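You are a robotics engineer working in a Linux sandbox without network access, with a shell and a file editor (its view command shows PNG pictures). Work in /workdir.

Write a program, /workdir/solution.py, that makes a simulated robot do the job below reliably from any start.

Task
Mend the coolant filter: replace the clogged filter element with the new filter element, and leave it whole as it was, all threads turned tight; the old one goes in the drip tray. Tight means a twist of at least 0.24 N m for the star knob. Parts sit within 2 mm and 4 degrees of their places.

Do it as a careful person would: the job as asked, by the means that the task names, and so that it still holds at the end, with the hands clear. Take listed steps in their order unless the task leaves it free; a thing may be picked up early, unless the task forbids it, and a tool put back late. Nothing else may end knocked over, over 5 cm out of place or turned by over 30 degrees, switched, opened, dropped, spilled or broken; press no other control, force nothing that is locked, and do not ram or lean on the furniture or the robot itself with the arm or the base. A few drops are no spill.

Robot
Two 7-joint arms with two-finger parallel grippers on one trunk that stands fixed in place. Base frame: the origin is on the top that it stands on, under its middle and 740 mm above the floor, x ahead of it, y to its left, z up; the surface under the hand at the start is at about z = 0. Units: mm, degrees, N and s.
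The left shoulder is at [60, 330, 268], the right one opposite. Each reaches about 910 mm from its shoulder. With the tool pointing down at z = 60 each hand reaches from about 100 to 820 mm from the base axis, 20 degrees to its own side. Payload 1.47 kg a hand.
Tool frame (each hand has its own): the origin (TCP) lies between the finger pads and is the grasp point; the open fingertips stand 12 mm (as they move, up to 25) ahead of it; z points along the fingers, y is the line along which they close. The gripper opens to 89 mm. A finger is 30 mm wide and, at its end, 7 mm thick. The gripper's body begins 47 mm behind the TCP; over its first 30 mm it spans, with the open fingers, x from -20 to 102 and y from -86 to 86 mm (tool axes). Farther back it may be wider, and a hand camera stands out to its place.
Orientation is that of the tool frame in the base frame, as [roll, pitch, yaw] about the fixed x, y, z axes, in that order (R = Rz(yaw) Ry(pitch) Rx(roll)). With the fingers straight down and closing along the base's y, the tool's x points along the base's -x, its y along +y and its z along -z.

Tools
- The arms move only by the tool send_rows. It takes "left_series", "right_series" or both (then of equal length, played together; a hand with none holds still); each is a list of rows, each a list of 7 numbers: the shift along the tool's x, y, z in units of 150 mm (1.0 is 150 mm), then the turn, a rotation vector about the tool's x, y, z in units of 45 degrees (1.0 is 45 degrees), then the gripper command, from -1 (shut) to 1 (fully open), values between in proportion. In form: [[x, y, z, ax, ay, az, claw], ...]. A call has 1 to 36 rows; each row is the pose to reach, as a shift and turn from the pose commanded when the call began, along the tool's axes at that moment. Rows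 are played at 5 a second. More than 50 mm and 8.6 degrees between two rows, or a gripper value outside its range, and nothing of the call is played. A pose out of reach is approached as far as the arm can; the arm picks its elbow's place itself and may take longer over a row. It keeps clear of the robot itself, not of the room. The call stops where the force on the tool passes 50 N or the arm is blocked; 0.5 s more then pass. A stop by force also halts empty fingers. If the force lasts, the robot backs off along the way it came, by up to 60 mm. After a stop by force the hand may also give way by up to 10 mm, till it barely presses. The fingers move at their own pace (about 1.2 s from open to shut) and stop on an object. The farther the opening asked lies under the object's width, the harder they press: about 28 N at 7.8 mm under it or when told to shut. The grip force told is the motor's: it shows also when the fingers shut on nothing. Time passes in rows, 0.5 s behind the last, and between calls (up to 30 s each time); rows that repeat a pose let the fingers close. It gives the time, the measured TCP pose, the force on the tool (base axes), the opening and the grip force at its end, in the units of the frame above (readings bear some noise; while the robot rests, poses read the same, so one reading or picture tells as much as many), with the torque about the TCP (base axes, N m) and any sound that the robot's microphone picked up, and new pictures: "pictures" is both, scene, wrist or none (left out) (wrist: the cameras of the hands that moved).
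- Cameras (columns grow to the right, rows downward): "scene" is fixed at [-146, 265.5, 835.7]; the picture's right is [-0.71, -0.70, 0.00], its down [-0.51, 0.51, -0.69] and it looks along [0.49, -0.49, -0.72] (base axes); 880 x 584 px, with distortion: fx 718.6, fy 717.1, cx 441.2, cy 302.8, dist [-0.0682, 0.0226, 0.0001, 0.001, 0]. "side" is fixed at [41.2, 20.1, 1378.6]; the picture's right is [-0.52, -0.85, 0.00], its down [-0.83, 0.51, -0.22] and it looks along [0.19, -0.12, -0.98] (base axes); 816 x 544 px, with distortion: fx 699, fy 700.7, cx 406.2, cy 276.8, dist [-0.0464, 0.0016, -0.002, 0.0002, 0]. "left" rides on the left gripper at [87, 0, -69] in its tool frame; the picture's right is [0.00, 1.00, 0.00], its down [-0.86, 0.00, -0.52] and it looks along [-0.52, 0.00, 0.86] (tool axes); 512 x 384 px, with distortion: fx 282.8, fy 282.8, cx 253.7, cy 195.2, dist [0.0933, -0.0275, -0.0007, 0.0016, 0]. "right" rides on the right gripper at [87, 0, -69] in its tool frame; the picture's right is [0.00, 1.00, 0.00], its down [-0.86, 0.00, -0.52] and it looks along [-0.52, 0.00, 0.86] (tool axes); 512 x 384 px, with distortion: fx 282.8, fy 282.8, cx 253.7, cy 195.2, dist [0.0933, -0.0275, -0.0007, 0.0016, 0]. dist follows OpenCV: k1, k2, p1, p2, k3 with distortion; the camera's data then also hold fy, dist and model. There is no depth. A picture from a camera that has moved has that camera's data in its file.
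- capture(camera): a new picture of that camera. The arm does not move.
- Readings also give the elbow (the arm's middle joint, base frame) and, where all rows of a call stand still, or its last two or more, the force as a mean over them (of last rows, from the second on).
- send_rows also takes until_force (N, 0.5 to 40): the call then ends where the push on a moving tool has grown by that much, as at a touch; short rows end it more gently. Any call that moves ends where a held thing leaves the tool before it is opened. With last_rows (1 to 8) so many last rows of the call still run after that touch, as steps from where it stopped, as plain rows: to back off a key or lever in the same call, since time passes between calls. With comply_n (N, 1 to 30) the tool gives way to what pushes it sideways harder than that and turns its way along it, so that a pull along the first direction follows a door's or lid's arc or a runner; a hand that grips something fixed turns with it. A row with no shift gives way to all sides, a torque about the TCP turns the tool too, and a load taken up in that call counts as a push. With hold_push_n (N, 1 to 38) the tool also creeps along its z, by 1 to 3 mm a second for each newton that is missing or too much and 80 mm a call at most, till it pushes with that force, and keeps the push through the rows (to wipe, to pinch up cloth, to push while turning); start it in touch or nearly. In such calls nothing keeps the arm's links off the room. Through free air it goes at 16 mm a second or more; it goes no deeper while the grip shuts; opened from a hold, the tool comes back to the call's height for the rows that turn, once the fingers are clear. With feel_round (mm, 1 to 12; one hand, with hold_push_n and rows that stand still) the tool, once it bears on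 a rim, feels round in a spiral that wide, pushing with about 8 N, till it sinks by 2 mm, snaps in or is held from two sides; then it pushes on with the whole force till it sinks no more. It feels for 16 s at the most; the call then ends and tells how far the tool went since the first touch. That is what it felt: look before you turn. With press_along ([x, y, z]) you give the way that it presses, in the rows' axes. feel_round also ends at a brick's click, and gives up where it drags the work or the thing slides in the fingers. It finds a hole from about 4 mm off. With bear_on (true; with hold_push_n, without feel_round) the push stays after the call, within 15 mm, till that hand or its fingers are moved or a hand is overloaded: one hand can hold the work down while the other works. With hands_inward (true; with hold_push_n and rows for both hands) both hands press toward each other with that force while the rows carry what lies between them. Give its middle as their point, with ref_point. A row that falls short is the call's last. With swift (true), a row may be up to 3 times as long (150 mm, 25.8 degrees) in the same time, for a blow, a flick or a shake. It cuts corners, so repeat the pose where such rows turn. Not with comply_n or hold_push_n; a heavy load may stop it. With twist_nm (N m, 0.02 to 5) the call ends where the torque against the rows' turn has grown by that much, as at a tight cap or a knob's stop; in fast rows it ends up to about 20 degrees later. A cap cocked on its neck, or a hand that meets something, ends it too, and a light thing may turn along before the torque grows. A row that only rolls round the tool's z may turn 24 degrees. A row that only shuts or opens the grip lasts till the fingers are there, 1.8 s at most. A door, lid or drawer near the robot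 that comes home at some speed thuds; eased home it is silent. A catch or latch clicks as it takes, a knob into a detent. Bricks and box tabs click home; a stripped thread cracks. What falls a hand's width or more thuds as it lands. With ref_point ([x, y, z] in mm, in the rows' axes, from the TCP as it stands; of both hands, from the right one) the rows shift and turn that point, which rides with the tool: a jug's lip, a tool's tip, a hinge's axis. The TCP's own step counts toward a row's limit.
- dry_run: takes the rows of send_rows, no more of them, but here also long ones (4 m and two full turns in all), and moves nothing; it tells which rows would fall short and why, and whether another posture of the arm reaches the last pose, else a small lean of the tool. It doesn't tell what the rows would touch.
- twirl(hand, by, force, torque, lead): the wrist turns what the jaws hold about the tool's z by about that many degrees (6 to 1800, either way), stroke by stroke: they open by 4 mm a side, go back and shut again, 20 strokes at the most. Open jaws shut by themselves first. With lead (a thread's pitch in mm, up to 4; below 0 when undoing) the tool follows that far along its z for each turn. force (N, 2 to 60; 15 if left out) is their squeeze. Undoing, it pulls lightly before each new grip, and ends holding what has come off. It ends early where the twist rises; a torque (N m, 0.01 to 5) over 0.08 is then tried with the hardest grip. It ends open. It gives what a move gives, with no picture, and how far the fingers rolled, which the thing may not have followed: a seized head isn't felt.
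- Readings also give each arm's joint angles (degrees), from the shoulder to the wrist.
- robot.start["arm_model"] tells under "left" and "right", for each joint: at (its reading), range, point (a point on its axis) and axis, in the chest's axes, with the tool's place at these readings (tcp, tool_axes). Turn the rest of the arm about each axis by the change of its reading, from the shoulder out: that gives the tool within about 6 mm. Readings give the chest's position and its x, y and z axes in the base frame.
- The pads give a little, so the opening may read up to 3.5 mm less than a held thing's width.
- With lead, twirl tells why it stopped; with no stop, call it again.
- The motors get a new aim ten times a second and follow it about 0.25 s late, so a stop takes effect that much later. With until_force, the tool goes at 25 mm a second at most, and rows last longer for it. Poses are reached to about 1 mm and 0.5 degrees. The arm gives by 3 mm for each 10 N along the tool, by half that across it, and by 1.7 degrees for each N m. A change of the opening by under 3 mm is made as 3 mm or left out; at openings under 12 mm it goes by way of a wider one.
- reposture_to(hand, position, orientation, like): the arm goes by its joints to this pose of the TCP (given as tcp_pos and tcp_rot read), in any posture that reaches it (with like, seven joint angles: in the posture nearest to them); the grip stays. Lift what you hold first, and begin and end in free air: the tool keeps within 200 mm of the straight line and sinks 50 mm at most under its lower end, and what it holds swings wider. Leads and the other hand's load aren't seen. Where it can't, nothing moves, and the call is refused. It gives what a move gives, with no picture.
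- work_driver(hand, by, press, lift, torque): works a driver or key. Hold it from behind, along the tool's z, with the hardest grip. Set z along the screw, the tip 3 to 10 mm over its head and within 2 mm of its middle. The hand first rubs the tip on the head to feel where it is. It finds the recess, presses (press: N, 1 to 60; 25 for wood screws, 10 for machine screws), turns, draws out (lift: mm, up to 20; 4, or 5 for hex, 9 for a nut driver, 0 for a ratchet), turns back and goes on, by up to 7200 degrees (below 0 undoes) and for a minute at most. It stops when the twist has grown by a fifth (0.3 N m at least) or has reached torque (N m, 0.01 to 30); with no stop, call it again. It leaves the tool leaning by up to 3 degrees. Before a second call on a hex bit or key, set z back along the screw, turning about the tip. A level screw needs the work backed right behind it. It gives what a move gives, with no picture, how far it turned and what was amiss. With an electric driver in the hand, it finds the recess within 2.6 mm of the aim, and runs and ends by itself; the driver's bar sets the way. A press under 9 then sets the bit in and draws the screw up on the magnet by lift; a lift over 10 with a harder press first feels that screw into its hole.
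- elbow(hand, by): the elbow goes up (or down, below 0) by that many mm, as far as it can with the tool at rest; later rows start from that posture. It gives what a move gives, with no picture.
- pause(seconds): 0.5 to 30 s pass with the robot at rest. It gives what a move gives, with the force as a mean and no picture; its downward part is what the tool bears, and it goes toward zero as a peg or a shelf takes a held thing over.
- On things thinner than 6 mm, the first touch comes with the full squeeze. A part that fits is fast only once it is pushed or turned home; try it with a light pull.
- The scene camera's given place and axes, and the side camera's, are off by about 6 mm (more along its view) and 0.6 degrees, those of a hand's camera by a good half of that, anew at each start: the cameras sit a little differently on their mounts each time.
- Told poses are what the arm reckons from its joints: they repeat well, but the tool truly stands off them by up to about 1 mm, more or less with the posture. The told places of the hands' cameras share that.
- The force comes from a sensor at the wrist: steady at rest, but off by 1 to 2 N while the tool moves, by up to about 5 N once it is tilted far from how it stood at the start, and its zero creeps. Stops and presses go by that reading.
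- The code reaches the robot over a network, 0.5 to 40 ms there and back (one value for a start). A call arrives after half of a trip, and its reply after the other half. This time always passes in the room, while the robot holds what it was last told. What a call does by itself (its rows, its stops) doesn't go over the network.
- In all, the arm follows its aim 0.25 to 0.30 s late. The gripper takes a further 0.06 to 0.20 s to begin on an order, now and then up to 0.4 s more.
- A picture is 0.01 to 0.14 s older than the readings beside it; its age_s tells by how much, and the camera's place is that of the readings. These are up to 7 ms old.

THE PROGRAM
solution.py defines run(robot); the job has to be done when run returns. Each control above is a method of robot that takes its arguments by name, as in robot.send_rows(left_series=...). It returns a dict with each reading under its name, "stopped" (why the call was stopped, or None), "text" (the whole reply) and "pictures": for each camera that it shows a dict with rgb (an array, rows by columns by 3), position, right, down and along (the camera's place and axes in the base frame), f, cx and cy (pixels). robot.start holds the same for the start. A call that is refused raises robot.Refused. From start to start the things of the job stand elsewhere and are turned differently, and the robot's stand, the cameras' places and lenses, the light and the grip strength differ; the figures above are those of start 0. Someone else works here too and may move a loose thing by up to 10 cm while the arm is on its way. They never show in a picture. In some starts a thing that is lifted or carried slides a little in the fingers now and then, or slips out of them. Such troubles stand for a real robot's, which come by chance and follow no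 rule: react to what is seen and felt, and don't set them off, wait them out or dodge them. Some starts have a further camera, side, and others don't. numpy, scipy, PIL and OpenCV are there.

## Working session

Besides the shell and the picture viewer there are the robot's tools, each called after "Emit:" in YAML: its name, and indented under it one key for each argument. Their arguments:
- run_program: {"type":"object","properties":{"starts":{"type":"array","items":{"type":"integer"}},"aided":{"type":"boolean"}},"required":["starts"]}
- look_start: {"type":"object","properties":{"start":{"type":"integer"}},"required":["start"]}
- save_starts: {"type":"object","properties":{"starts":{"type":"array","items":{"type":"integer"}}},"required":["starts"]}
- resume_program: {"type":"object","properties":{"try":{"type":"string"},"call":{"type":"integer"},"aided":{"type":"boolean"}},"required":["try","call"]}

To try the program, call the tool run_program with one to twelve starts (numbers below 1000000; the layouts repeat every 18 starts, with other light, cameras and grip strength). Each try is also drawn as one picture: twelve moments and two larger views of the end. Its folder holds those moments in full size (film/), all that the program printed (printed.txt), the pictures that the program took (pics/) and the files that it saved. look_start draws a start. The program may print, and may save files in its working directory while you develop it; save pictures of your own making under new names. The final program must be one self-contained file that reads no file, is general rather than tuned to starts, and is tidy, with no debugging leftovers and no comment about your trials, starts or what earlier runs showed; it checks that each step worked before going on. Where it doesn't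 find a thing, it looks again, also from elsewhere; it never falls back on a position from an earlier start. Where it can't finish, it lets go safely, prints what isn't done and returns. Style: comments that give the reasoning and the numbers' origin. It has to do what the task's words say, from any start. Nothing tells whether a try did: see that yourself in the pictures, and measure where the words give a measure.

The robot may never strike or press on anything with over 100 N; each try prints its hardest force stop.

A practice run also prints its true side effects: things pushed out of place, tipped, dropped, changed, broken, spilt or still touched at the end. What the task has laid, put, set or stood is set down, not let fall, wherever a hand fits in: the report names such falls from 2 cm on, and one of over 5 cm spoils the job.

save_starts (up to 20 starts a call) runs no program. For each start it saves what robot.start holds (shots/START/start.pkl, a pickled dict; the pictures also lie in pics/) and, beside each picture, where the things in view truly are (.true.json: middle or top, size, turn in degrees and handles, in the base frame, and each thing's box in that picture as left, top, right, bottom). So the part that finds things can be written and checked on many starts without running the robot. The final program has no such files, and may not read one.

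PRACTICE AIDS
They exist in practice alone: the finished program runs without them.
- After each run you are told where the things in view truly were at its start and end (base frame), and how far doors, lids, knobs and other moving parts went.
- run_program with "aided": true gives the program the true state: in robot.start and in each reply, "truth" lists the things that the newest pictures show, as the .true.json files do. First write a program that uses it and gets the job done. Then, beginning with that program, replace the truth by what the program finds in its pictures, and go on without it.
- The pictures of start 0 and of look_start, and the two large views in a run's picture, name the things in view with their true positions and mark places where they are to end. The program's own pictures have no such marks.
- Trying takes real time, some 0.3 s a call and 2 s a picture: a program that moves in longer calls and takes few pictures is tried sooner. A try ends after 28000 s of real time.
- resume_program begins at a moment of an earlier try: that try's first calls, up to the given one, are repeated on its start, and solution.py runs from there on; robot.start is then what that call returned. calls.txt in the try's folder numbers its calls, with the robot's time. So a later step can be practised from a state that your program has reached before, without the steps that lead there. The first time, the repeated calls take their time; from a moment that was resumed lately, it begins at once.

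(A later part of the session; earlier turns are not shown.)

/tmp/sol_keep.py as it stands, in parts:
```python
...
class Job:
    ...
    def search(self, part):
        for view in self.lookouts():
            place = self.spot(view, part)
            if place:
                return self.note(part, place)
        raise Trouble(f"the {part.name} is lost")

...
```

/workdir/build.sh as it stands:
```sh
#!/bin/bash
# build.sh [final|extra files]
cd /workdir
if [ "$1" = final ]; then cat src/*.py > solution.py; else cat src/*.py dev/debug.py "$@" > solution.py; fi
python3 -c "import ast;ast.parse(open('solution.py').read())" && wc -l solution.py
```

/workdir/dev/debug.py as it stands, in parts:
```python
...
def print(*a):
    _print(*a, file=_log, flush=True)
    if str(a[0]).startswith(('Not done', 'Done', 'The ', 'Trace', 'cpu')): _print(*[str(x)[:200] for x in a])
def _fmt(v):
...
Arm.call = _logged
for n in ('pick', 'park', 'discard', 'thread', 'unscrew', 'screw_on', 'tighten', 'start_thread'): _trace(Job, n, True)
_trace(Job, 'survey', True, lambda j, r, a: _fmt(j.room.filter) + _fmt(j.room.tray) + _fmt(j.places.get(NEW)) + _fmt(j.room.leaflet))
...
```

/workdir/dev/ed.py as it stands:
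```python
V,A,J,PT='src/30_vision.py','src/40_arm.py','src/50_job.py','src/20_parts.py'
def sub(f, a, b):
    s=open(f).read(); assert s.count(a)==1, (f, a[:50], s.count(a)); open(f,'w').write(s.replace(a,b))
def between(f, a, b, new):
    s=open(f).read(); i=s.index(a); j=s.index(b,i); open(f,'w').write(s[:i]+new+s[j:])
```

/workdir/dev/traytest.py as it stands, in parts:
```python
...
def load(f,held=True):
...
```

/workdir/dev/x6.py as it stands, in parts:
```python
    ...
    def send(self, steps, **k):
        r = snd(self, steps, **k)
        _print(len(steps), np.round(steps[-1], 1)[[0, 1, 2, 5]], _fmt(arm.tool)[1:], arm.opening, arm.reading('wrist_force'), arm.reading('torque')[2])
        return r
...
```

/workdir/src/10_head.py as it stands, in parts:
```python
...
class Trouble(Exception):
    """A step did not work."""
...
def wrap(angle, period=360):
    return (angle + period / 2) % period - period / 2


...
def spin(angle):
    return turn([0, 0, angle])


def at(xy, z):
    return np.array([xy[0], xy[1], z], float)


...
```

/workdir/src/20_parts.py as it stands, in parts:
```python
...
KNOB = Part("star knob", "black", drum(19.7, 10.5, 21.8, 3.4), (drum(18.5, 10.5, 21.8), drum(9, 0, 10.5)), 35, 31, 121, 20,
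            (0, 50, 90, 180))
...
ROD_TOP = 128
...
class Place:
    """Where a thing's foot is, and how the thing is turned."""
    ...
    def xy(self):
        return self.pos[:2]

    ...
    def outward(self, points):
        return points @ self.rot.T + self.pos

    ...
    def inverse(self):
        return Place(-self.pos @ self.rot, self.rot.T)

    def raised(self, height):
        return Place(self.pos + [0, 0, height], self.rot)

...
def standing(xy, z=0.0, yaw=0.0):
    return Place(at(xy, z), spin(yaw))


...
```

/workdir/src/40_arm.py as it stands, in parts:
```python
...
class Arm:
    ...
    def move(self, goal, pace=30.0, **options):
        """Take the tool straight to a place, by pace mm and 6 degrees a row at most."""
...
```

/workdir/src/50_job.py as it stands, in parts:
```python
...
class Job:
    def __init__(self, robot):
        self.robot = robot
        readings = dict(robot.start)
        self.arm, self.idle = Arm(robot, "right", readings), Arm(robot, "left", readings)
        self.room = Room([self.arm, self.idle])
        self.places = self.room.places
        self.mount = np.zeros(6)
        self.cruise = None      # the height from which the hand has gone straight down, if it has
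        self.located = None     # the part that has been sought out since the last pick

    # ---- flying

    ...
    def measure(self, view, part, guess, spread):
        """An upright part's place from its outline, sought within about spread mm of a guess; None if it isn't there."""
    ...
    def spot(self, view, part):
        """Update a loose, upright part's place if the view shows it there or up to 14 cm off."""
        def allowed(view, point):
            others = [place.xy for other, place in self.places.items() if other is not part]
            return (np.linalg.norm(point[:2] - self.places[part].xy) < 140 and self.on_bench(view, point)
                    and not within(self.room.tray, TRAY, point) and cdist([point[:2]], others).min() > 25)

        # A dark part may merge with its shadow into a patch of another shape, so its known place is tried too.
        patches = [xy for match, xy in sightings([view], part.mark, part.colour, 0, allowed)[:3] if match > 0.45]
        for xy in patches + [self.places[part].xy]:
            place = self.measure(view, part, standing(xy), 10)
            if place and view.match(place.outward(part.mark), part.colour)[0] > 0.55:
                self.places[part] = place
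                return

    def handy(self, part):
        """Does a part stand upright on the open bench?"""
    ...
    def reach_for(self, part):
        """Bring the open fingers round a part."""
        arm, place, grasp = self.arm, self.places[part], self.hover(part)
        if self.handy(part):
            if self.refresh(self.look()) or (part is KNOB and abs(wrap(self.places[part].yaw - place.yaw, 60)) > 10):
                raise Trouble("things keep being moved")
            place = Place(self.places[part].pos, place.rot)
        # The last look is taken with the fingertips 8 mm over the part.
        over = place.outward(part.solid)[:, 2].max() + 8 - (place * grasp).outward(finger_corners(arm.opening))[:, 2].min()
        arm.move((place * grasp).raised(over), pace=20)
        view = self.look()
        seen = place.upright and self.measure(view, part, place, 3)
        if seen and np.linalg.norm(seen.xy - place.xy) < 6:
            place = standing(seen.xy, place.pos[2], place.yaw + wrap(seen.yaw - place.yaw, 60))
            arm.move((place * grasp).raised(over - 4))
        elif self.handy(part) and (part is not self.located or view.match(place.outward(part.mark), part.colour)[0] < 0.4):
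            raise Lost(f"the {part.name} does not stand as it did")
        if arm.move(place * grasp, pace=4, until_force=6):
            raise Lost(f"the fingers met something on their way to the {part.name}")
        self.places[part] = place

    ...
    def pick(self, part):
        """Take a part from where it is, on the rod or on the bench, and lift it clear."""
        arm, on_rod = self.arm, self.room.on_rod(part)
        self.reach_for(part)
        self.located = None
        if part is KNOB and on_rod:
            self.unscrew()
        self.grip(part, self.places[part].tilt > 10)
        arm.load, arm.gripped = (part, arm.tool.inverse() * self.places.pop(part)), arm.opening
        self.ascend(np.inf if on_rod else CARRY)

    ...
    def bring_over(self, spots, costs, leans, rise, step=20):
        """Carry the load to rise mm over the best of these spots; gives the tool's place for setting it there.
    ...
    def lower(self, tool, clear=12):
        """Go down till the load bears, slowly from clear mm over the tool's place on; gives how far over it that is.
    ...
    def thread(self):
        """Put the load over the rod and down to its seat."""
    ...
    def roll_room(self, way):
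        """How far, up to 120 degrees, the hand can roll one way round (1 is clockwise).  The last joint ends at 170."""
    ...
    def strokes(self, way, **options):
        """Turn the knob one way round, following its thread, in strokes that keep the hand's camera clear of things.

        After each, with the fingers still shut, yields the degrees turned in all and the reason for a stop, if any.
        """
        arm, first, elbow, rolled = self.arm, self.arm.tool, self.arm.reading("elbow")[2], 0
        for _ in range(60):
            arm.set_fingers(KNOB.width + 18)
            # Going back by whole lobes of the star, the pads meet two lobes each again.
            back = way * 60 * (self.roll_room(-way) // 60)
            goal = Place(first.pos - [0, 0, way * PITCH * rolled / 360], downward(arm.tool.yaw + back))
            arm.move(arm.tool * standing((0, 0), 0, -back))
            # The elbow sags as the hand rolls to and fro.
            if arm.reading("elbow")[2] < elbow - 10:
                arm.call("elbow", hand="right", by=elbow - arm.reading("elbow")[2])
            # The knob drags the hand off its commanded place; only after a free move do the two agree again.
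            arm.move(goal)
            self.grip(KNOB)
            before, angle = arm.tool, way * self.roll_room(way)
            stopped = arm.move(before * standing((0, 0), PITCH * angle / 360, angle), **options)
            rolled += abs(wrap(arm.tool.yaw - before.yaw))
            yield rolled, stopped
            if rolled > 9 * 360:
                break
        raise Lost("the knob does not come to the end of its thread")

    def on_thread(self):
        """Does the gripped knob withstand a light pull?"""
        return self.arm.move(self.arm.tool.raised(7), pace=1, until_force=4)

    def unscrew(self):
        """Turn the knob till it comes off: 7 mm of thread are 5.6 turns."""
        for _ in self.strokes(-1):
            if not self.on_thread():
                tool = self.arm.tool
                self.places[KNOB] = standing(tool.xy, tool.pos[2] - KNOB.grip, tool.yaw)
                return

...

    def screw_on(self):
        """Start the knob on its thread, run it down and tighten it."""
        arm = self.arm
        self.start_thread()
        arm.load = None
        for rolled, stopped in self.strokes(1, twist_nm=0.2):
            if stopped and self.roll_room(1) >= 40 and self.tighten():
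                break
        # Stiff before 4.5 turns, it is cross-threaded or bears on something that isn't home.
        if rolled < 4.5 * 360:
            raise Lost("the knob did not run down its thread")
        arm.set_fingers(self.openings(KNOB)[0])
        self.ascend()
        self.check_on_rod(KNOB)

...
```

```bash
cd /workdir; python3 - <<'E'
import re,glob,numpy as np
for f in sorted(glob.glob('runs/*/log.txt')):
    L=open(f).read().split('\n')
    for i,l in enumerate(L):
        if '> start_thread' in l:
            seg=[x for x in L[i:i+25] if 'carry' not in x]
            try:
                k=next(k for k,x in enumerate(seg) if x.strip().startswith('lower'))
                g=np.array(re.search(r'P\((\S+) (\S+) ',seg[k]).groups(),float)
                m=re.search(r'P\((\S+) (\S+) .*F \[ *(\S+) +(\S+) ',seg[k-1]); t=np.array(m.groups(),float)
                if np.hypot(*(t[:2]+0.15*t[2:]-g))>2:
                    print('==',f); print([x for x in L if x.startswith('calibrate')][0][:120])
                    print('\n'.join(x[:150] for x in L[i-4:i] if 'lastlook' in x or 'reach_for' in x))
                    print('\n'.join(x[:135] for x in seg[1:k+5]))
            except Exception as e: pass
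E
```

```text
== runs/025_start116/log.txt
calibrate = None P(348.1 -233.7 0.0 y45 t0.0)[0.25, -3.16, -3.16, -0.44, -0.01, 0.36]P(347.6 -234.3 121.0 y45 t0.0)
   lastlook KNOB match 0.89 shift [0.3 0. ]
 reach_for KNOB = None P(315.3 -42.8 0.0 y-0 t0.0) q[ 45   7   3 147  -1  26 -11] lean 0
  bring_over ([ 348.1 -233.7  128. ]) (0) (0) 30 = P(348.6 -234.3 158.6 y20 t0.0)  q[ 18 -31   0 152   0  59  -2]
   #491 send_rows t1045 P(347.4 -232.7 158.2 y20 t0.1) op 34.3 F [-0.4  4.   0.6] stopped in row 10 TOUCH  
  lower P(348.6 -234.3 158.6 y20 t0.0) = -0.40 
  #492 send_rows t1047 P(347.3 -233.9 157.9 y-40 t0.2) op 34.3 F [-2.6  1.1  1.6]   
  #493 send_rows t1049 P(347.3 -233.9 157.9 y-40 t0.2) op 34.3 F [-3.2  1.6  2.1] stopped in row 4 TOUCH  
 #494 twirl t1078 P(346.4 -232.9 156.6 y-41 t0.3) op 51.3 F [ 0.2 -0.1  0. ]  ['fingers rolled: 360.0', 'strokes: 4'] [  4 -29  15 156 
 #495 twirl t1108 P(347.1 -233.1 155.0 y-41 t1.0) op 51.3 F [ 0.5  0.  -0.2]  ['fingers rolled: 360.0', 'strokes: 4'] [  3 -28  16 155 
== runs/026_start122/log.txt
calibrate = None P(78.8 191.4 0.0 y0 t0.0)[-0.56, -0.55, -0.41, -0.05, 0.18, 0.23]P(78.9 191.9 121.0 y60 t0.0)
   lastlook KNOB match 0.92 shift [-0.4 -0.7]
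 reach_for KNOB = None P(380.3 -146.4 0.0 y-0 t0.0) q[ 29   5   1 150   0  24 -30] lean -0
  bring_over ([ 78.8 191.4 128. ]) (0) (0) 30 = P(78.6 191.8 158.5 y-40 t0.2)  q[ 86  12   2 109   0  59 128]
   #3794 send_rows t4562 P(79.4 189.7 159.3 y-15 t0.3) op 34.4 F [ 0.2 -6.   2.9] stopped in row 9 TOUCH  
  lower P(78.6 191.8 158.5 y-15 t0.2) = 0.75 
  #3795 send_rows t4564 P(79.5 189.8 159.1 y-75 t0.1) op 34.4 F [ 1.2 -6.9  2.2]   
  #3796 send_rows t4565 P(79.5 189.9 159.1 y-75 t0.1) op 34.4 F [ 0.1 -3.7  1.9] stopped in row 1 TOUCH  
   stroke 3800 t4569 0 P(79.0 191.8 158.8 y-75 t0.3) op 34.4 F [ 0.4 -0.1  0.9] Tz -0.01 [ 88  14   0 111   0  55 163] 
   stroke 3804 t4573 0 P(79.6 190.1 159.4 y-75 t0.1) op 34.4 F [ 0.  -0.5  0.6] Tz -0.01 [ 88  14   0 112   0  55 163] 
== runs/028_start121/log.txt
calibrate = None P(130.7 140.0 0.0 y-0 t0.0)[2.45, 2.47, -3.05, -0.05, 0.31, 0.46]P(131.3 140.0 121.0 y-0 t0.0)
   lastlook KNOB match 0.87 shift [-0.1  0.3]
 reach_for KNOB = None P(301.5 -49.1 0.0 y59 t0.0) q[ 48   5   2 150  -1  25  -9] lean -0
  bring_over ([130.7 140.  128. ]) (0) (0) 30 = P(130.7 139.8 158.2 y80 t0.0)  q[ 77   3   4 120   0  57   2]
   #320 send_rows t600 P(129.6 141.0 159.2 y80 t0.2) op 34.3 F [-2.8  1.6 -1.7] stopped in row 10 TOUCH  
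  lower P(130.7 139.8 158.2 y80 t0.0) = 0.98 
  #321 send_rows t602 P(130.1 140.2 158.9 y20 t0.1) op 34.3 F [-2.6 -0.8  2.2]   
  #322 send_rows t603 P(130.1 140.2 158.9 y20 t0.1) op 34.3 F [-0.6 -0.2 -0.1] stopped in row 5 TOUCH  
   stroke 327 t613 119 P(129.7 139.4 158.9 y-40 t0.1) op 34.3 F [ 0.3 -0.8  0.1] Tz 0.01 [ 76   6   5 122  -1  52 122] 
   stroke 332 t626 239 P(129.7 139.5 159.1 y-40 t0.1) op 34.3 F [-1.7 -4.4  3.8] Tz 0.04 [ 72   6  10 122  -1  52 122] 
== runs/030_start1017/log.txt
calibrate = None P(181.9 -9.5 0.0 y-0 t0.0)[2.98, 0.68, -1.92, -0.17, 0.07, 0.49]P(181.4 -9.8 121.0 y-1 t0.0)
   lastlook KNOB match 0.91 shift [-0.2 -0.2]
 reach_for KNOB = None P(322.4 -89.5 0.0 y29 t0.0) q[ 41   3   1 152   0  24  13] lean -0
  bring_over ([181.9  -9.5 128. ]) (0) (0) 30 = P(182.0 -9.1 159.0 y60 t0.0)  q[ 66 -22   3 145   1  57   8]
   #557 send_rows t1021 P(181.3 -7.7 159.8 y60 t0.1) op 34.3 F [-1.7  3.7 -1.7] stopped in row 10 TOUCH  
  lower P(182.0 -9.1 159.0 y60 t0.0) = 0.78 
  #558 send_rows t1023 P(182.7 -9.8 159.6 y-0 t0.1) op 34.3 F [ 1.5 -1.6  1.7]   
  #559 send_rows t1024 P(182.7 -9.8 159.6 y-0 t0.1) op 34.3 F [0.1 0.  0.7] stopped in row 4 TOUCH  
   stroke 564 t1036 119 P(178.9 -10.0 159.4 y-0 t0.6) op 34.3 F [-10.5   0.4   1.1] Tz 0.02 [ 55 -20  14 148   7  52  64] 
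   stroke 569 t1049 239 P(178.9 -10.0 159.7 y0 t0.4) op 34.3 F [-11.9  -0.4   3. ] Tz 0.03 [ 55 -20  14 149   7  51  64] 
== runs/040_start2168/log.txt
calibrate = None P(348.5 -235.5 0.0 y45 t0.0)[0.6, 2.53, -4.27, -0.52, -0.08, 0.06]P(347.7 -236.0 121.0 y45 t0.0)
   lastlook KNOB match 0.84 shift [-0.1  0. ]
 reach_for KNOB = None P(401.6 -101.1 0.0 y30 t0.0) q[ 32  11   1 141  -1  28   5] lean -0
  bring_over ([ 348.5 -235.5  128. ]) (0) (0) 30 = P(349.5 -235.5 159.4 y20 t0.3)  q[ 18 -31   1 152   0  59  -2]
   #315 send_rows t555 P(347.5 -233.6 159.1 y20 t0.4) op 34.3 F [-3.4  3.   1.3] stopped in row 10 TOUCH  
  lower P(349.5 -235.5 159.4 y20 t0.3) = -0.32 
  #316 send_rows t556 P(347.4 -234.0 158.9 y-40 t0.4) op 34.3 F [-5.8  4.   2.3]   
  #317 send_rows t557 P(347.4 -234.0 158.9 y-40 t0.4) op 34.3 F [-3.   2.7  1.3] stopped in row 1 TOUCH  
   stroke 322 t570 120 P(346.9 -233.7 158.4 y-40 t0.3) op 34.3 F [-4.8  2.3  1.7] Tz 0.02 [  5 -29  13 156   8  53  52] 
   stroke 327 t583 240 P(347.0 -233.3 158.2 y-40 t0.3) op 34.3 F [-1.1  3.2 -0.1] Tz 0.02 [  4 -29  14 156   9  53  51] 
```

```bash
cd /workdir; python3 - <<'E'
exec(open('dev/ed.py').read())
sub(J,'''        self.located = None     # the part that has been sought out since the last pick
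''','''        self.located = None     # the part that has been sought out since the last pick
        self.grips = []         # places of the tool with its fingers shut on the screwed-on knob
''')
sub(J,'''        """Bring the open fingers round a part."""
''','''        """Bring the open fingers round a part; gives the last view of it."""
''')
sub(J,'''        self.places[part] = place

    def grip(''','''        self.places[part] = place
        return view

    def grip(''')
sub(J,'''        self.reach_for(part)
        self.located = None
        if part is KNOB and on_rod:
            self.unscrew()
        self.grip(part, self.places[part].tilt > 10)
        arm.load, arm.gripped = (part, arm.tool.inverse() * self.places.pop(part)), arm.opening
''','''        view = self.reach_for(part)
        self.located = None
        if part is KNOB and on_rod:
            self.unscrew(view)
        self.grip(part, self.places[part].tilt > 10)
        held = arm.tool.inverse() * self.places.pop(part)
        held.pos[1] -= held.outward(part.middle)[1]     # in closing, the fingers centre it
        arm.load, arm.gripped = (part, held), arm.opening
''')
sub(J,'''            rolled += abs(wrap(arm.tool.yaw - before.yaw))
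''','''            rolled += abs(wrap(arm.tool.yaw - before.yaw))
            self.grips += [before, arm.tool]
''')
between(J,'''    def unscrew(self):''','''    def screw_on(self):''','''    def note_rod(self, view):
        """Correct the filter's place by what the hand has felt, and the camera's by what it made of the knob in a view.

        Shut on the knob, the fingers draw the hand to where the rod's axis is midway between
        them.  The camera may be 3 mm out, and from farther off the knob won't catch its thread.
        """
        room = self.room
        closing = np.array([tool.rot[:2, 1] for tool in self.grips])
        offsets = (np.array([tool.xy - room.filter.xy for tool in self.grips]) * closing).sum(1)
        room.filter = standing(room.filter.xy + np.linalg.lstsq(closing, offsets, rcond=0.2)[0], 0, room.filter.yaw)
        seen = self.measure(view, KNOB, self.places[KNOB], 3)
        if seen and np.linalg.norm(seen.xy - room.filter.xy) < 5:
            self.mount[:3] += at(room.filter.xy - seen.xy, 0) @ view.camera.rot

    def unscrew(self, view):
        """Turn the knob, as last seen in a view, till it comes off: 7 mm of thread are 5.6 turns."""
        self.grips = []
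        for _ in self.strokes(-1):
            if not self.on_thread():
                break
        del self.grips[-2:]     # in the last stroke it was loose
        if len(self.grips) > 8:
            self.note_rod(view)
        tool = self.arm.tool
        self.places[KNOB] = standing(tool.xy, tool.pos[2] - KNOB.grip, tool.yaw)

    def start_thread(self):
        """Set the knob on the rod's end and turn it in by 60 degrees, pressing lightly."""
        arm = self.arm
        if arm.load[1].tilt < 177:
            raise Trouble("the knob is not held along the tool's axis")
        aim = self.bring_over([at(self.room.filter.xy, ROD_TOP)], [0], [0], 30)
        aim = Place(aim.pos, aim.rot @ spin(min(self.roll_room(1) - 60, 0)))
        # Only across the pads is the knob's place in the hand in doubt.
        for across in (0, 2.5, -2.5):
            tool = aim * standing((across, 0))
            # The second step takes out what the arm has lagged in the first.
            for height, pace in ((12, 5), (5, 1.5)):
                arm.move(tool.raised(height), pace=pace, until_force=6)
            if self.lower(tool) > 2.5:
                raise Trouble("the knob has slid in the fingers and might start askew")
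            arm.send([[0, 0, 0, 0, 0, angle] for angle in range(0, 61, 10)], hold_push_n=3)
            if self.on_thread():
                return
        raise Trouble("the knob does not catch the thread")

''')
E
cat >> dev/debug.py <<'E'
_nr = Job.note_rod
def _note_rod(self, view):
    old, m, p = self.room.filter.xy.copy(), self.mount.copy(), self.places[KNOB].xy
    _nr(self, view)
    res = [(t.xy - self.room.filter.xy) @ t.rot[:2, 1] for t in self.grips]
    print('ROD cal', old, 'felt', self.room.filter.xy, 'seen', p, 'bias(tool)', ((view.camera.rot @ (m - self.mount)[:3]) @ self.grips[0].rot) * 0 + (m - self.mount)[:3] @ np.array([[0,1,0],[-.857,0,-.515],[-.515,0,.857]]), 'res %.2f' % np.std(res), len(res))
Job.note_rod = _note_rod
E
sed -i "s/^for n in ('pick', 'park', 'discard', 'thread', 'unscrew'/for n in ('pick', 'park', 'discard', 'thread', 'unscrew'/" dev/debug.py; sed -i "s/if str(a\[0\]).startswith(('Not done', 'Done', 'The ', 'Trace', 'cpu'))/if str(a[0]).startswith(('Not done', 'The ', 'Trace'))/" dev/debug.py; grep -n "def between" -A8 dev/ed.py; grep -n "def screw_on" -B3 -A3 src/50_job.py; ./build.sh
```

```text
4:def between(f, a, b, new):
5-    s=open(f).read(); i=s.index(a); j=s.index(b,i); open(f,'w').write(s[:i]+new+s[j:])
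634-                return
635-        raise Trouble("the knob does not catch the thread")
636-
637:    def screw_on(self):
638-        """Start the knob on its thread, run it down and tighten it."""
639-        arm = self.arm
640-        self.start_thread()
1697 solution.py
```

Emit:
run_program:
  starts: [2168,2453,122,116,1017,121,2529,2548]

```text
start 2168: the program ran to its end; ended at 849 s after 475 calls; force stops 0; side effects: none; picture: runs/059_start2168/film.png
truly, at the start (base frame, mm): new filter element middle [290.0, -309.0, 28.0], turned -116.0 degrees; filter housing middle [347.0, -233.0, 71.0], turned -45.0 degrees; sealing collar middle [347.0, -233.0, 116.0], turned -45.0 degrees; star knob middle [347.0, -233.0, 132.0], turned -45.0 degrees; tray top [524.0, -274.0, 4.0], turned -67.0 degrees; leaflet middle [576.0, 0.0, 133.0], turned -48.0 degrees; drip tray middle [524.0, -274.0, 15.0], turned -67.0 degrees
truly, at the end (base frame, mm): new filter element middle [347.0, -233.0, 64.0], turned 3.0 degrees; filter housing middle [347.0, -233.0, 71.0], turned -25.0 degrees; sealing collar middle [347.0, -233.0, 117.0], turned -46.0 degrees; star knob middle [347.0, -233.0, 132.0], turned 34.0 degrees; clogged filter element middle [526.0, -285.0, 32.0], turned -65.0 degrees; tray top [524.0, -274.0, 4.0], turned -67.0 degrees; drip tray middle [524.0, -274.0, 15.0], turned -67.0 degrees; leaflet middle [576.0, 0.0, 133.0], turned -48.0 degrees

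start 2453: the program ran to its end; ended at 1027 s after 577 calls; force stops 0; side effects: none; picture: runs/059_start2453/film.png
truly, at the start (base frame, mm): new filter element middle [229.0, 2.0, 28.0], turned 141.0 degrees; filter housing middle [230.0, 140.0, 71.0], turned -90.0 degrees; sealing collar middle [230.0, 140.0, 116.0], turned -90.0 degrees; star knob middle [230.0, 140.0, 132.0], turned -90.0 degrees; tray top [449.0, -217.0, 4.0], turned -121.0 degrees; leaflet middle [493.0, 123.0, 133.0], turned -90.0 degrees; drip tray middle [449.0, -217.0, 15.0], turned -121.0 degrees
truly, at the end (base frame, mm): new filter element middle [230.0, 140.0, 64.0], turned 161.0 degrees; filter housing middle [230.0, 140.0, 71.0], turned -84.0 degrees; sealing collar middle [230.0, 140.0, 117.0], turned -91.0 degrees; star knob middle [230.0, 140.0, 132.0], turned -25.0 degrees; clogged filter element middle [451.0, -219.0, 32.0], turned 170.0 degrees; tray top [449.0, -217.0, 4.0], turned -121.0 degrees; leaflet middle [493.0, 123.0, 133.0], turned -90.0 degrees

start 122: the program ran to its end; ended at 1229 s after 792 calls; force stops 0; side effects: none; picture: runs/059_start122/film.png
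truly, at the start (base frame, mm): new filter element middle [132.0, -69.0, 28.0], turned 150.0 degrees; filter housing middle [80.0, 190.0, 71.0], turned -90.0 degrees; star knob middle [80.0, 190.0, 132.0], turned -90.0 degrees; tray top [270.0, -286.0, 4.0], turned -69.0 degrees; leaflet middle [314.0, 316.0, 133.0], turned -87.0 degrees; drip tray middle [270.0, -286.0, 15.0], turned -69.0 degrees
truly, at the end (base frame, mm): new filter element middle [80.0, 190.0, 64.0], turned 70.0 degrees; filter housing middle [80.0, 190.0, 71.0], turned -78.0 degrees; star knob middle [80.0, 190.0, 132.0], turned -124.0 degrees; clogged filter element middle [270.0, -286.0, 32.0], turned -70.0 degrees; tray top [270.0, -286.0, 4.0], turned -69.0 degrees; leaflet middle [314.0, 316.0, 133.0], turned -87.0 degrees

start 116: the program ran to its end; ended at 798 s after 423 calls; force stops 0; side effects: cf bowl on the floor; picture: runs/059_start116/film.png
truly, at the start (base frame, mm): new filter element middle [290.0, -309.0, 28.0], turned -116.0 degrees; filter housing middle [347.0, -233.0, 71.0], turned -45.0 degrees; sealing collar middle [347.0, -233.0, 116.0], turned -45.0 degrees; star knob middle [347.0, -233.0, 132.0], turned -45.0 degrees; tray top [524.0, -274.0, 4.0], turned -67.0 degrees; leaflet middle [576.0, 0.0, 133.0], turned -48.0 degrees; drip tray middle [524.0, -274.0, 15.0], turned -67.0 degrees
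truly, at the end (base frame, mm): new filter element middle [347.0, -233.0, 64.0], turned 4.0 degrees; pressure plate middle [347.0, -233.0, 99.0], turned -45.0 degrees; filter housing middle [299.0, -762.0, -711.0], turned 1.0 degrees; sealing collar middle [291.0, -69.0, 5.0], turned -5.0 degrees; star knob middle [410.0, -101.0, 11.0], turned -120.0 degrees; tray top [532.0, -270.0, 4.0], turned -69.0 degrees; drip tray middle [532.0, -270.0, 15.0], turned -69.0 degrees; leaflet middle [576.0, 0.0, 133.0], turned -48.0 degrees
Not done: fitting the filter housing and all that follows it, because the filter housing is nowhere to be seen.

start 1017: the program ran to its end; ended at 957 s after 548 calls; force stops 0; side effects: none; picture: runs/059_start1017/film.png
truly, at the start (base frame, mm): new filter element middle [100.0, -136.0, 28.0], turned 125.0 degrees; filter housing middle [180.0, -10.0, 71.0], turned -90.0 degrees; sealing collar middle [180.0, -10.0, 116.0], turned -90.0 degrees; star knob middle [180.0, -10.0, 132.0], turned -90.0 degrees; tray top [459.0, -401.0, 4.0], turned -66.0 degrees; leaflet middle [522.0, 75.0, 133.0], turned -87.0 degrees; drip tray middle [459.0, -401.0, 15.0], turned -66.0 degrees
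truly, at the end (base frame, mm): new filter element middle [180.0, -10.0, 64.0], turned 62.0 degrees; filter housing middle [180.0, -10.0, 71.0], turned -88.0 degrees; sealing collar middle [180.0, -10.0, 117.0], turned -70.0 degrees; star knob middle [180.0, -10.0, 132.0], turned -44.0 degrees; clogged filter element middle [469.0, -410.0, 32.0], turned -150.0 degrees; tray top [459.0, -401.0, 4.0], turned -66.0 degrees; leaflet middle [522.0, 75.0, 133.0], turned -87.0 degrees

start 121: the program ran to its end; ended at 827 s after 463 calls; force stops 0; side effects: none; picture: runs/059_start121/film.png
truly, at the start (base frame, mm): new filter element middle [222.0, 52.0, 28.0], turned 164.0 degrees; filter housing middle [130.0, 140.0, 71.0], turned -90.0 degrees; sealing collar middle [130.0, 140.0, 116.0], turned -90.0 degrees; star knob middle [130.0, 140.0, 132.0], turned -90.0 degrees; tray top [170.0, -114.0, 4.0], turned 116.0 degrees; leaflet middle [502.0, 93.0, 133.0], turned -88.0 degrees
truly, at the end (base frame, mm): new filter element middle [130.0, 140.0, 64.0], turned -176.0 degrees; filter housing middle [130.0, 140.0, 71.0], turned -90.0 degrees; sealing collar middle [130.0, 140.0, 117.0], turned -112.0 degrees; star knob middle [130.0, 140.0, 132.0], turned -34.0 degrees; clogged filter element middle [177.0, -120.0, 32.0], turned -150.0 degrees; tray top [171.0, -114.0, 4.0], turned 116.0 degrees; drip tray middle [171.0, -114.0, 15.0], turned 116.0 degrees; leaflet middle [502.0, 93.0, 133.0], turned -88.0 degrees

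start 2529: the program ran to its end; ended at 849 s after 460 calls; force stops 0; side effects: none; picture: runs/059_start2529/film.png
truly, at the start (base frame, mm): new filter element middle [100.0, -136.0, 28.0], turned 125.0 degrees; filter housing middle [180.0, -10.0, 71.0], turned -90.0 degrees; sealing collar middle [180.0, -10.0, 116.0], turned -90.0 degrees; star knob middle [180.0, -10.0, 132.0], turned -90.0 degrees; tray top [459.0, -401.0, 4.0], turned -66.0 degrees; leaflet middle [522.0, 75.0, 133.0], turned -87.0 degrees; drip tray middle [459.0, -401.0, 15.0], turned -66.0 degrees
truly, at the end (base frame, mm): new filter element middle [180.0, -10.0, 64.0], turned -75.0 degrees; filter housing middle [180.0, -10.0, 71.0], turned -90.0 degrees; star knob middle [180.0, -10.0, 132.0], turned -51.0 degrees; tray top [459.0, -401.0, 4.0], turned -66.0 degrees; leaflet middle [522.0, 75.0, 133.0], turned -87.0 degrees

start 2548: the program ran to its end; ended at 827 s after 457 calls; force stops 0; side effects: none; picture: runs/059_start2548/film.png
truly, at the start (base frame, mm): new filter element middle [523.0, -256.0, 28.0], turned 141.0 degrees; filter housing middle [347.0, -233.0, 71.0], turned -45.0 degrees; sealing collar middle [347.0, -233.0, 116.0], turned -45.0 degrees; star knob middle [347.0, -233.0, 132.0], turned -45.0 degrees; tray top [770.0, -332.0, 4.0], turned -39.0 degrees; leaflet middle [611.0, -6.0, 133.0], turned -49.0 degrees
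truly, at the end (base frame, mm): new filter element middle [347.0, -233.0, 64.0], turned 162.0 degrees; filter housing middle [347.0, -233.0, 71.0], turned -36.0 degrees; sealing collar middle [347.0, -233.0, 117.0], turned -56.0 degrees; star knob middle [347.0, -233.0, 132.0], turned 34.0 degrees; tray top [770.0, -332.0, 4.0], turned -39.0 degrees; leaflet middle [611.0, -6.0, 133.0], turned -49.0 degrees
```

```bash
cd /workdir; cat > dev/aim.py <<'E'
import re,glob,sys,numpy as np
for f in sorted(glob.glob('runs/%s_*/log.txt'%sys.argv[1])):
    L=open(f).read().split('\n'); print('==',f[5:-8],*[x for x in L if x.startswith('ROD')])
    for i,l in enumerate(L):
        if '> start_thread' in l:
            seg=[x for x in L[i:i+25] if 'carry' not in x]
            try:
                k=next(k for k,x in enumerate(seg) if x.strip().startswith('lower'))
                g=np.array(re.search(r'P\((\S+) (\S+) \S+ y(\S+)',seg[k]).groups(),float)
                t=np.array(re.search(r'P\((\S+) (\S+) .*F \[ *(\S+) +(\S+) ',seg[k-1]).groups(),float)
                a=np.radians(g[2]); e=t[:2]-g[:2]
                print('   aim error x %.1f y %.1f'%(e@[np.cos(a),np.sin(a)],e@[np.sin(a),-np.cos(a)]),'F',t[2:],'feels',sum('hold' in x for x in L), 'troubles',[x.strip()[22:] for x in L if 'Trying' in x])
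            except Exception as e: print('  ?',e)
E
python3 dev/aim.py 059
```

```text
== 059_start1017 ROD cal [181.9  -9.6] felt [179.9  -9.9] seen [181.1  -9.2] bias(tool) [ 1.4  0.7 -0. ] res 0.10 32
   aim error x 0.2 y -0.2 F [-0.2 -0.1] feels 0 troubles ['the filter housing slipped out.', 'the filter housing slipped out.', 'the new element slipped out.', 'the new element does not stand as it did.']
== 059_start116 ROD cal [ 348.1 -233.6] felt [ 346.7 -233.1] seen [ 347.7 -233.8] bias(tool) [ 1.2  0.4 -0. ] res 0.13 32
== 059_start121 ROD cal [130.6 139.8] felt [129.3 139.9] seen [130.5 140.5] bias(tool) [1.1 0.8 0. ] res 0.10 32
   aim error x 0.1 y -0.0 F [ 0.2 -0.7] feels 0 troubles []
== 059_start122 ROD cal [ 78.8 191.3] felt [ 79.7 189.7] seen [ 78.5 192.2] bias(tool) [-2.7 -0.2  0. ] res 0.13 68
   aim error x -0.1 y -0.1 F [ 0.  -0.3] feels 0 troubles ['the filter housing slipped out.', 'the filter housing may not stand as it should.']
== 059_start2168 ROD cal [ 348.4 -235.6] felt [ 347.3 -233.6] seen [ 348.6 -235.3] bias(tool) [ 1.8  1.2 -0. ] res 0.12 32
   aim error x -1.2 y -0.1 F [-0.6 -0.3] feels 0 troubles ['the pressure plate does not stand as it did.']
== 059_start2453 ROD cal [229.2 139.2] felt [229.7 140.4] seen [229.2 138.9] bias(tool) [-1.5  0.3  0. ] res 0.17 38
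   aim error x -0.2 y 0.1 F [-0.2  0.1] feels 0 troubles ['the filter housing slipped out.', 'the filter housing may not stand as it should.', 'things keep being moved.']
== 059_start2529 ROD cal [181.3 -11.3] felt [180.3  -9.8] seen [181.3 -10.2] bias(tool) [ 0.2  1.  -0. ] res 0.09 32
   aim error x 0.6 y 0.0 F [0.  0.4] feels 0 troubles []
== 059_start2548 ROD cal [ 346.3 -231.8] felt [ 346.2 -232.9] seen [ 347.1 -231.6] bias(tool) [ 0.5 -1.6  0. ] res 0.12 32
   aim error x 0.4 y 0.0 F [-0.1  0. ] feels 0 troubles []
```

```bash
cd /workdir; grep -n -E "pick HOUSING" runs/059_start116/log.txt; n=$(grep -n -E "pick HOUSING" runs/059_start116/log.txt | sed -n 1p | cut -d: -f1); tail -n +$n runs/059_start116/log.txt | grep -vE "lastlook|TOUCH" | cut -c1-170 | awk 'NR<20 || /HOUSING|housing|!|find_pose/ || f{print} /Fitting the filter housing/{f=1}' | head -70
```

```text
71:> pick HOUSING call 157
150:> pick HOUSING call 255
> pick HOUSING call 157
 reach_for HOUSING =  P(346.2 -233.5 30.0 y0 t0.0) q[ 18 -22   0 160   1  41  -2] lean -0
> park call 165
     carry t333 [ 402. -311.] foot 92
     carry t334 [ 430. -413.] foot 34
     carry t335 [ 402. -418.] foot 35
     carry t336 [ 391. -400.] foot 35
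 bring_over .. .. (0.00) 35.14 30 = P(390.7 -400.0 77.4 y0 t0.2)  q[-10 -15  -2 154  -1  41 -12]
 lower P(390.7 -400.0 77.4 y0 t0.2) = -0.10 
 let_go = P(390.5 -399.9 -0.0 y-21 t0.2) 
Taking the pressure plate off
> pick PLATE call 174
 reach_for PLATE =  P(345.2 -234.3 92.0 y-0 t0.0) q[ 18 -24   1 159   0  45  -2] lean -0
> park call 182
     carry t356 [ 362. -154.] foot 128
     carry t357 [356. -66.] foot 35
     carry t358 [320.  20.] foot 35
 bring_over .. .. (0.00) 35.21 30 = P(320.2 20.4 31.2 y60 t0.3)  q[ 52   9   2 136   0  34  -7]
 lower P(320.2 20.4 31.2 y60 t0.3) = -0.13 
Fitting the filter housing
> pick HOUSING call 255
 reach_for HOUSING =  P(390.6 -399.4 0.0 y-0 t0.0) q[-11  -9  -1 155   0  34   8] lean -0
> thread call 264
 ! bring_over Lost the filter housing slipped out
! thread Lost the filter housing slipped out
  Trying again, because the filter housing slipped out.
#266 send_rows t495 P(437.8 -225.7 128.1 y-6 t0.6) op 78.0 F [ 0.1 -0.5 -0.3]  ['heard: thud'] 
> locate HOUSING call 266
! locate Trouble the filter housing is nowhere to be seen
  Trying again, because the filter housing is nowhere to be seen.
> locate HOUSING call 297
! locate Trouble the filter housing is nowhere to be seen
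  Trying again, because the filter housing is nowhere to be seen.
> locate HOUSING call 328
! locate Trouble the filter housing is nowhere to be seen
  Trying again, because the filter housing is nowhere to be seen.
> locate HOUSING call 359
! locate Trouble the filter housing is nowhere to be seen
  Trying again, because the filter housing is nowhere to be seen.
> locate HOUSING call 390
! locate Trouble the filter housing is nowhere to be seen
Not done: fitting the filter housing and all that follows it, because the filter housing is nowhere to be seen.
cpu 16
```

View /workdir/runs/059_start116/film.png

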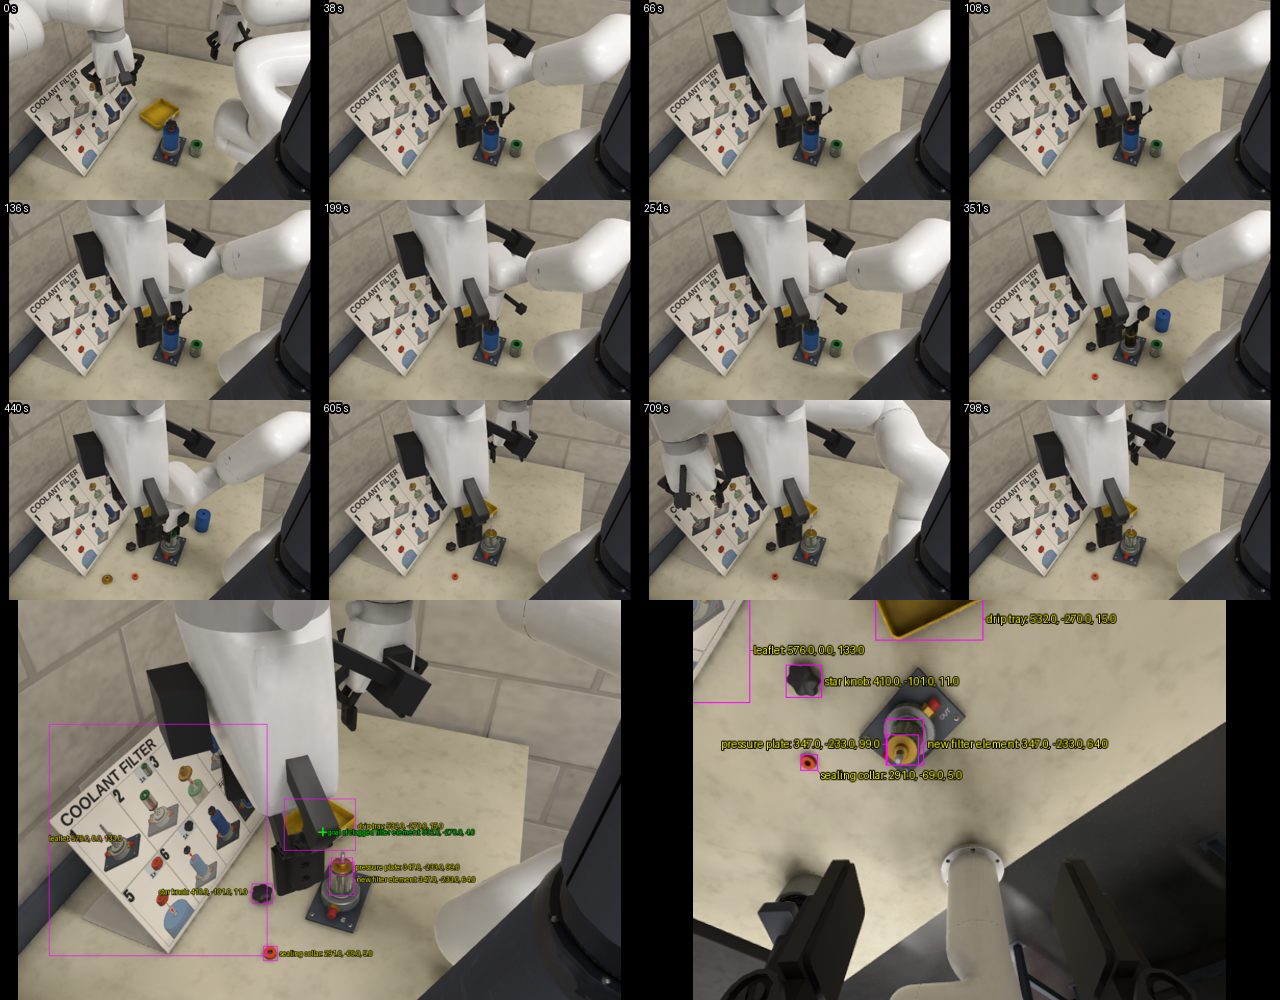

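```bash
cd /workdir; cat > dev/slips.py <<'E'
import re,glob,sys,numpy as np
for f in sorted(glob.glob('runs/*/log.txt')):
    if int(f[5:8])<int(sys.argv[1]): continue
    L=open(f).read().split('\n'); last=-9
    for i,l in enumerate(L):
        if 'slipped out' in l and l.strip().startswith('!') and i-last>3:
            last=i
            if any('INJ' in x for x in L[max(i-6,0):i]): continue
            part=re.search(r'the (.*) slipped',l).group(1).split()[-1]
            pre=[x for x in L[max(0,i-8):i] if 'carry' in x or x.startswith('>')]
            nxt=L[i:i+40]
            p=next((x for x in L[i-2:i+6] if re.search(r'#\d+ ',x)),'')
            m=re.search(r'P\((\S+) (\S+) (\S+) ',p); loc=next((x for x in nxt if x.strip().startswith(('locate','! locate'))),'')
            n=re.search(r'P\((\S+) (\S+) (\S+) \S+ t(\S+)\)',loc)
            d=np.hypot(float(n[1])-float(m[1]),float(n[2])-float(m[2])) if m and n else -1
            print(f[5:-8].replace('_start',':'),part,l.split()[1],pre[-1].split()[-1] if pre and 'carry' in pre[-1] else '-',(m[3] if m else ''),'->','tilt %s z %s d %.0f'%(n[4],n[3],d) if n else loc[:40])
E
python3 dev/slips.py 0
```

```text
021:100 housing pick -  -> tilt 0.0 z 30.0 d -1
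021:100 plate bring_over -  -> tilt 0.0 z 0.0 d -1
021:100 element pick -  -> tilt 0.0 z 0.0 d -1
021:101 element bring_over -  -> tilt 0.0 z 0.0 d -1
021:104 knob bring_over -  -> tilt 0.0 z 21.7 d -1
021:104 knob bring_over -  -> tilt 0.0 z 21.5 d -1
021:107 element bring_over -  -> tilt 90.0 z 20.3 d -1
025:104 plate bring_over - 131.0 -> 
025:116 housing pick -  -> tilt 0.0 z 30.0 d -1
025:116 plate bring_over -  -> tilt 0.0 z 0.0 d -1
025:117 element pick -  -> tilt 0.0 z 36.0 d -1
026:122 element bring_over -  -> tilt 0.0 z 0.0 d -1
030:1017 housing bring_over 35  -> tilt 89.9 z 29.0 d -1
030:1017 housing bring_over 35  -> tilt 0.0 z 0.0 d -1
030:125 plate bring_over 148  -> tilt 0.0 z 0.0 d -1
030:125 element bring_over 35  -> tilt 0.0 z 0.0 d -1
030:126 housing pick -  -> tilt 0.0 z 30.0 d -1
030:127 plate bring_over -  -> tilt 0.2 z 13.8 d -1
030:128 housing bring_over 36  -> tilt 90.0 z 28.5 d -1
030:128 collar bring_over -  -> tilt 0.0 z 0.0 d -1
030:133 plate pick -  -> tilt 0.0 z 0.0 d -1
030:6 plate pick -  -> tilt 0.0 z 92.0 d -1
059:1017 housing pick -  -> tilt 0.0 z 30.0 d -1
059:1017 housing bring_over 35  -> tilt 0.0 z 0.0 d -1
059:1017 element pick -  -> tilt 0.0 z 0.0 d -1
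059:116 housing bring_over - 128.1 -> ! locate Trouble the filter housing is n
059:122 housing bring_over -  -> tilt 90.0 z 27.4 d -1
059:2453 housing bring_over 35  -> tilt 90.0 z 28.2 d -1
```

```bash
cd /workdir; sed -n 262,268p runs/059_start116/calls.txt | tr '\n' ';'; echo; python3 - <<'E'
import re,glob,numpy as np
rows=[]
for d in glob.glob('runs/059_*'):
    T=[(float(l.split()[1]),l.split()[3]) for l in open(d+'/calls.txt')]
    R=[(t,t-T[i-1][0]) for i,(t,k) in enumerate(T) if k=='reposture_to' and i and T[i-1][1]=='reposture_to']
    L=open(d+'/log.txt').read().split('\n')
    for a,b in zip(L,L[1:]):
        if 'carry' in a and 'carry' in b:
            A,B=[np.array(re.findall(r'-?\d+\.?',x),float) for x in (a,b)]
            c=[r for r in R if abs(r[0]-B[0])<=0.5]
            if len(c)==1: rows.append((np.linalg.norm(B[1:]-A[1:]),c[0][1]))
r=np.array(rows)
for lo,hi in ((0,15),(15,30),(30,50),(50,80),(80,110),(110,140),(140,220)):
    s=r[(r[:,0]>=lo)&(r[:,0]<hi)]; print(lo,hi,len(s),np.percentile(s[:,1],[0,25,50,90]).round(2) if len(s) else '')
E
for t in 030_start1017 030_start128 059_start122 059_start2453; do grep -A12 -B3 -m2 "bring_over Lost the filter housing" runs/$t/log.txt | grep -E "carry|reach_for|locate HOUSING =|find_pose|INJ" | cut -c1-110; echo; done
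```

```text
262 485.7 s send_rows;263 487.6 s send_rows;264 488.8 s send_rows;265 490.6 s reposture_to;266 493.1 s pause;267 495.1 s send_rows;268 495.9 s send_rows;
0 15 8 [0.8 0.9 1.2 1.7]
15 30 20 [0.8  1.   1.   1.21]
30 50 25 [0.8  0.9  1.   1.38]
50 80 69 [0.9  1.   1.1  1.32]
80 110 82 [0.9  1.02 1.1  1.6 ]
110 140 52 [1.   1.1  1.1  1.79]
140 220 17 [1.  1.2 1.3 1.9]
     carry t514 [261.  77.] foot 35
     carry t515 [203. 160.] foot 33
INJ HOUSING P(202.9 160.3 111.9 y60 t0.3)
   find_pose 2 4 views [238.8 237.8] (0.91 P(260.7 278.0 28.4 y64 t90.0)) holes 0.15 0.15
locate HOUSING = None P(260.7 278.0 28.4 y64 t90.0) mid [242.7 241.2  28.4] az -116 TRUE housing[242, 241, 29]
 reach_for HOUSING = None P(260.7 278.0 28.4 y64 t90.0) q[  78   31  -10  123  -34   -3 -139] lean 30
     carry t569 [330. 164.] foot 35
     carry t570 [404.  74.] foot 35
   find_pose 3 4 views [382.7 102.2] (0.92 P(418.6 80.4 29.0 y-42 t89.9)) holes 0.15 0.15
locate HOUSING = None P(418.6 80.4 29.0 y-42 t89.9) mid [387.9 107.5  29. ] az 138 TRUE housing[385, 107, 29]/
 reach_for HOUSING = None P(418.6 80.4 29.0 y-42 t89.9) q[ 67  40   1  97 -42  66 -45] lean 40
     carry t619 [343.  49.] foot 35
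     carry t622 [290.  -1.] foot 70

     carry t537 [336. -47.] foot 35
     carry t538 [365. -55.] foot 36
   find_pose 2 4 views [287.3  -9.4] (0.92 P(327.1 3.2 28.5 y13 t90.0)) holes 0.47 0.02
locate HOUSING = None P(327.1 3.2 28.5 y13 t90.0) mid [287.2  -6.1  28.5] az -167 TRUE housing[287, -8, 29]/10
 reach_for HOUSING = None P(327.1 3.2 28.5 y13 t90.0) q[ 54   5   4 151 -86  21 -54] lean 30
     carry t584 [286.  18.] foot 35
     carry t586 [305.  43.] foot 35
     carry t587 [339.  60.] foot 35
     carry t588 [382.  66.] foot 35
     carry t593 [382. 132.] foot 35
     carry t595 [355. 101.] foot 77
INJ HOUSING P(354.8 101.4 124.0 y60 t60.2)
   find_pose 3 4 views [305.   18.6] (0.90 P(322.0 47.7 28.7 y-121 t89.9)) holes 0.15 0.15
locate HOUSING = None P(322.0 47.7 28.7 y-121 t89.9) mid [301.1  12.4  28.6] az -121 TRUE housing[301, 10, 29]
 reach_for HOUSING = None P(322.0 47.7 28.7 y-121 t89.9) q[ 50   8  11 155  30  -3 150] lean 20
     carry t653 [336.  -6.] foot 36
     carry t655 [361.  -3.] foot 35
     carry t657 [316. -19.] foot 36
     carry t658 [284. -18.] foot 35

 reach_for HOUSING =  P(398.9 2.2 0.0 y170 t0.0) q[  42   14    2  127   -1   40 -105] lean -0
   find_pose 1 4 views [317.2   2.5] (0.93 P(353.9 27.4 27.4 y-141 t90.0)) holes 0.15 0.15
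locate HOUSING = None P(353.9 27.4 27.4 y-141 t90.0) mid [322.1   1.5  27.3] az -141 TRUE 
 reach_for HOUSING =  P(353.9 27.4 27.4 y-141 t90.0) q[  31   11   14  143 -125    6  -51] lean 30

     carry t532 [134.  53.] foot 32
     carry t532 [148.  77.] foot 35
   find_pose 1 4 views [100.2  89.5] (0.92 P(136.7 93.5 28.2 y1 t90.0)) holes 0.15 0.04
locate HOUSING = None P(136.7 93.5 28.2 y1 t90.0) mid [95.7 92.6 28.2] az -179 TRUE 
 reach_for HOUSING =  P(136.7 93.5 28.2 y1 t90.0) q[ 75  12  10 138  -4  30 -94] lean -0
     carry t578 [159.  45.] foot 34
     carry t580 [198.   1.] foot 35
     carry t581 [221.  -4.] foot 33
     carry t582 [251.  -5.] foot 22
```

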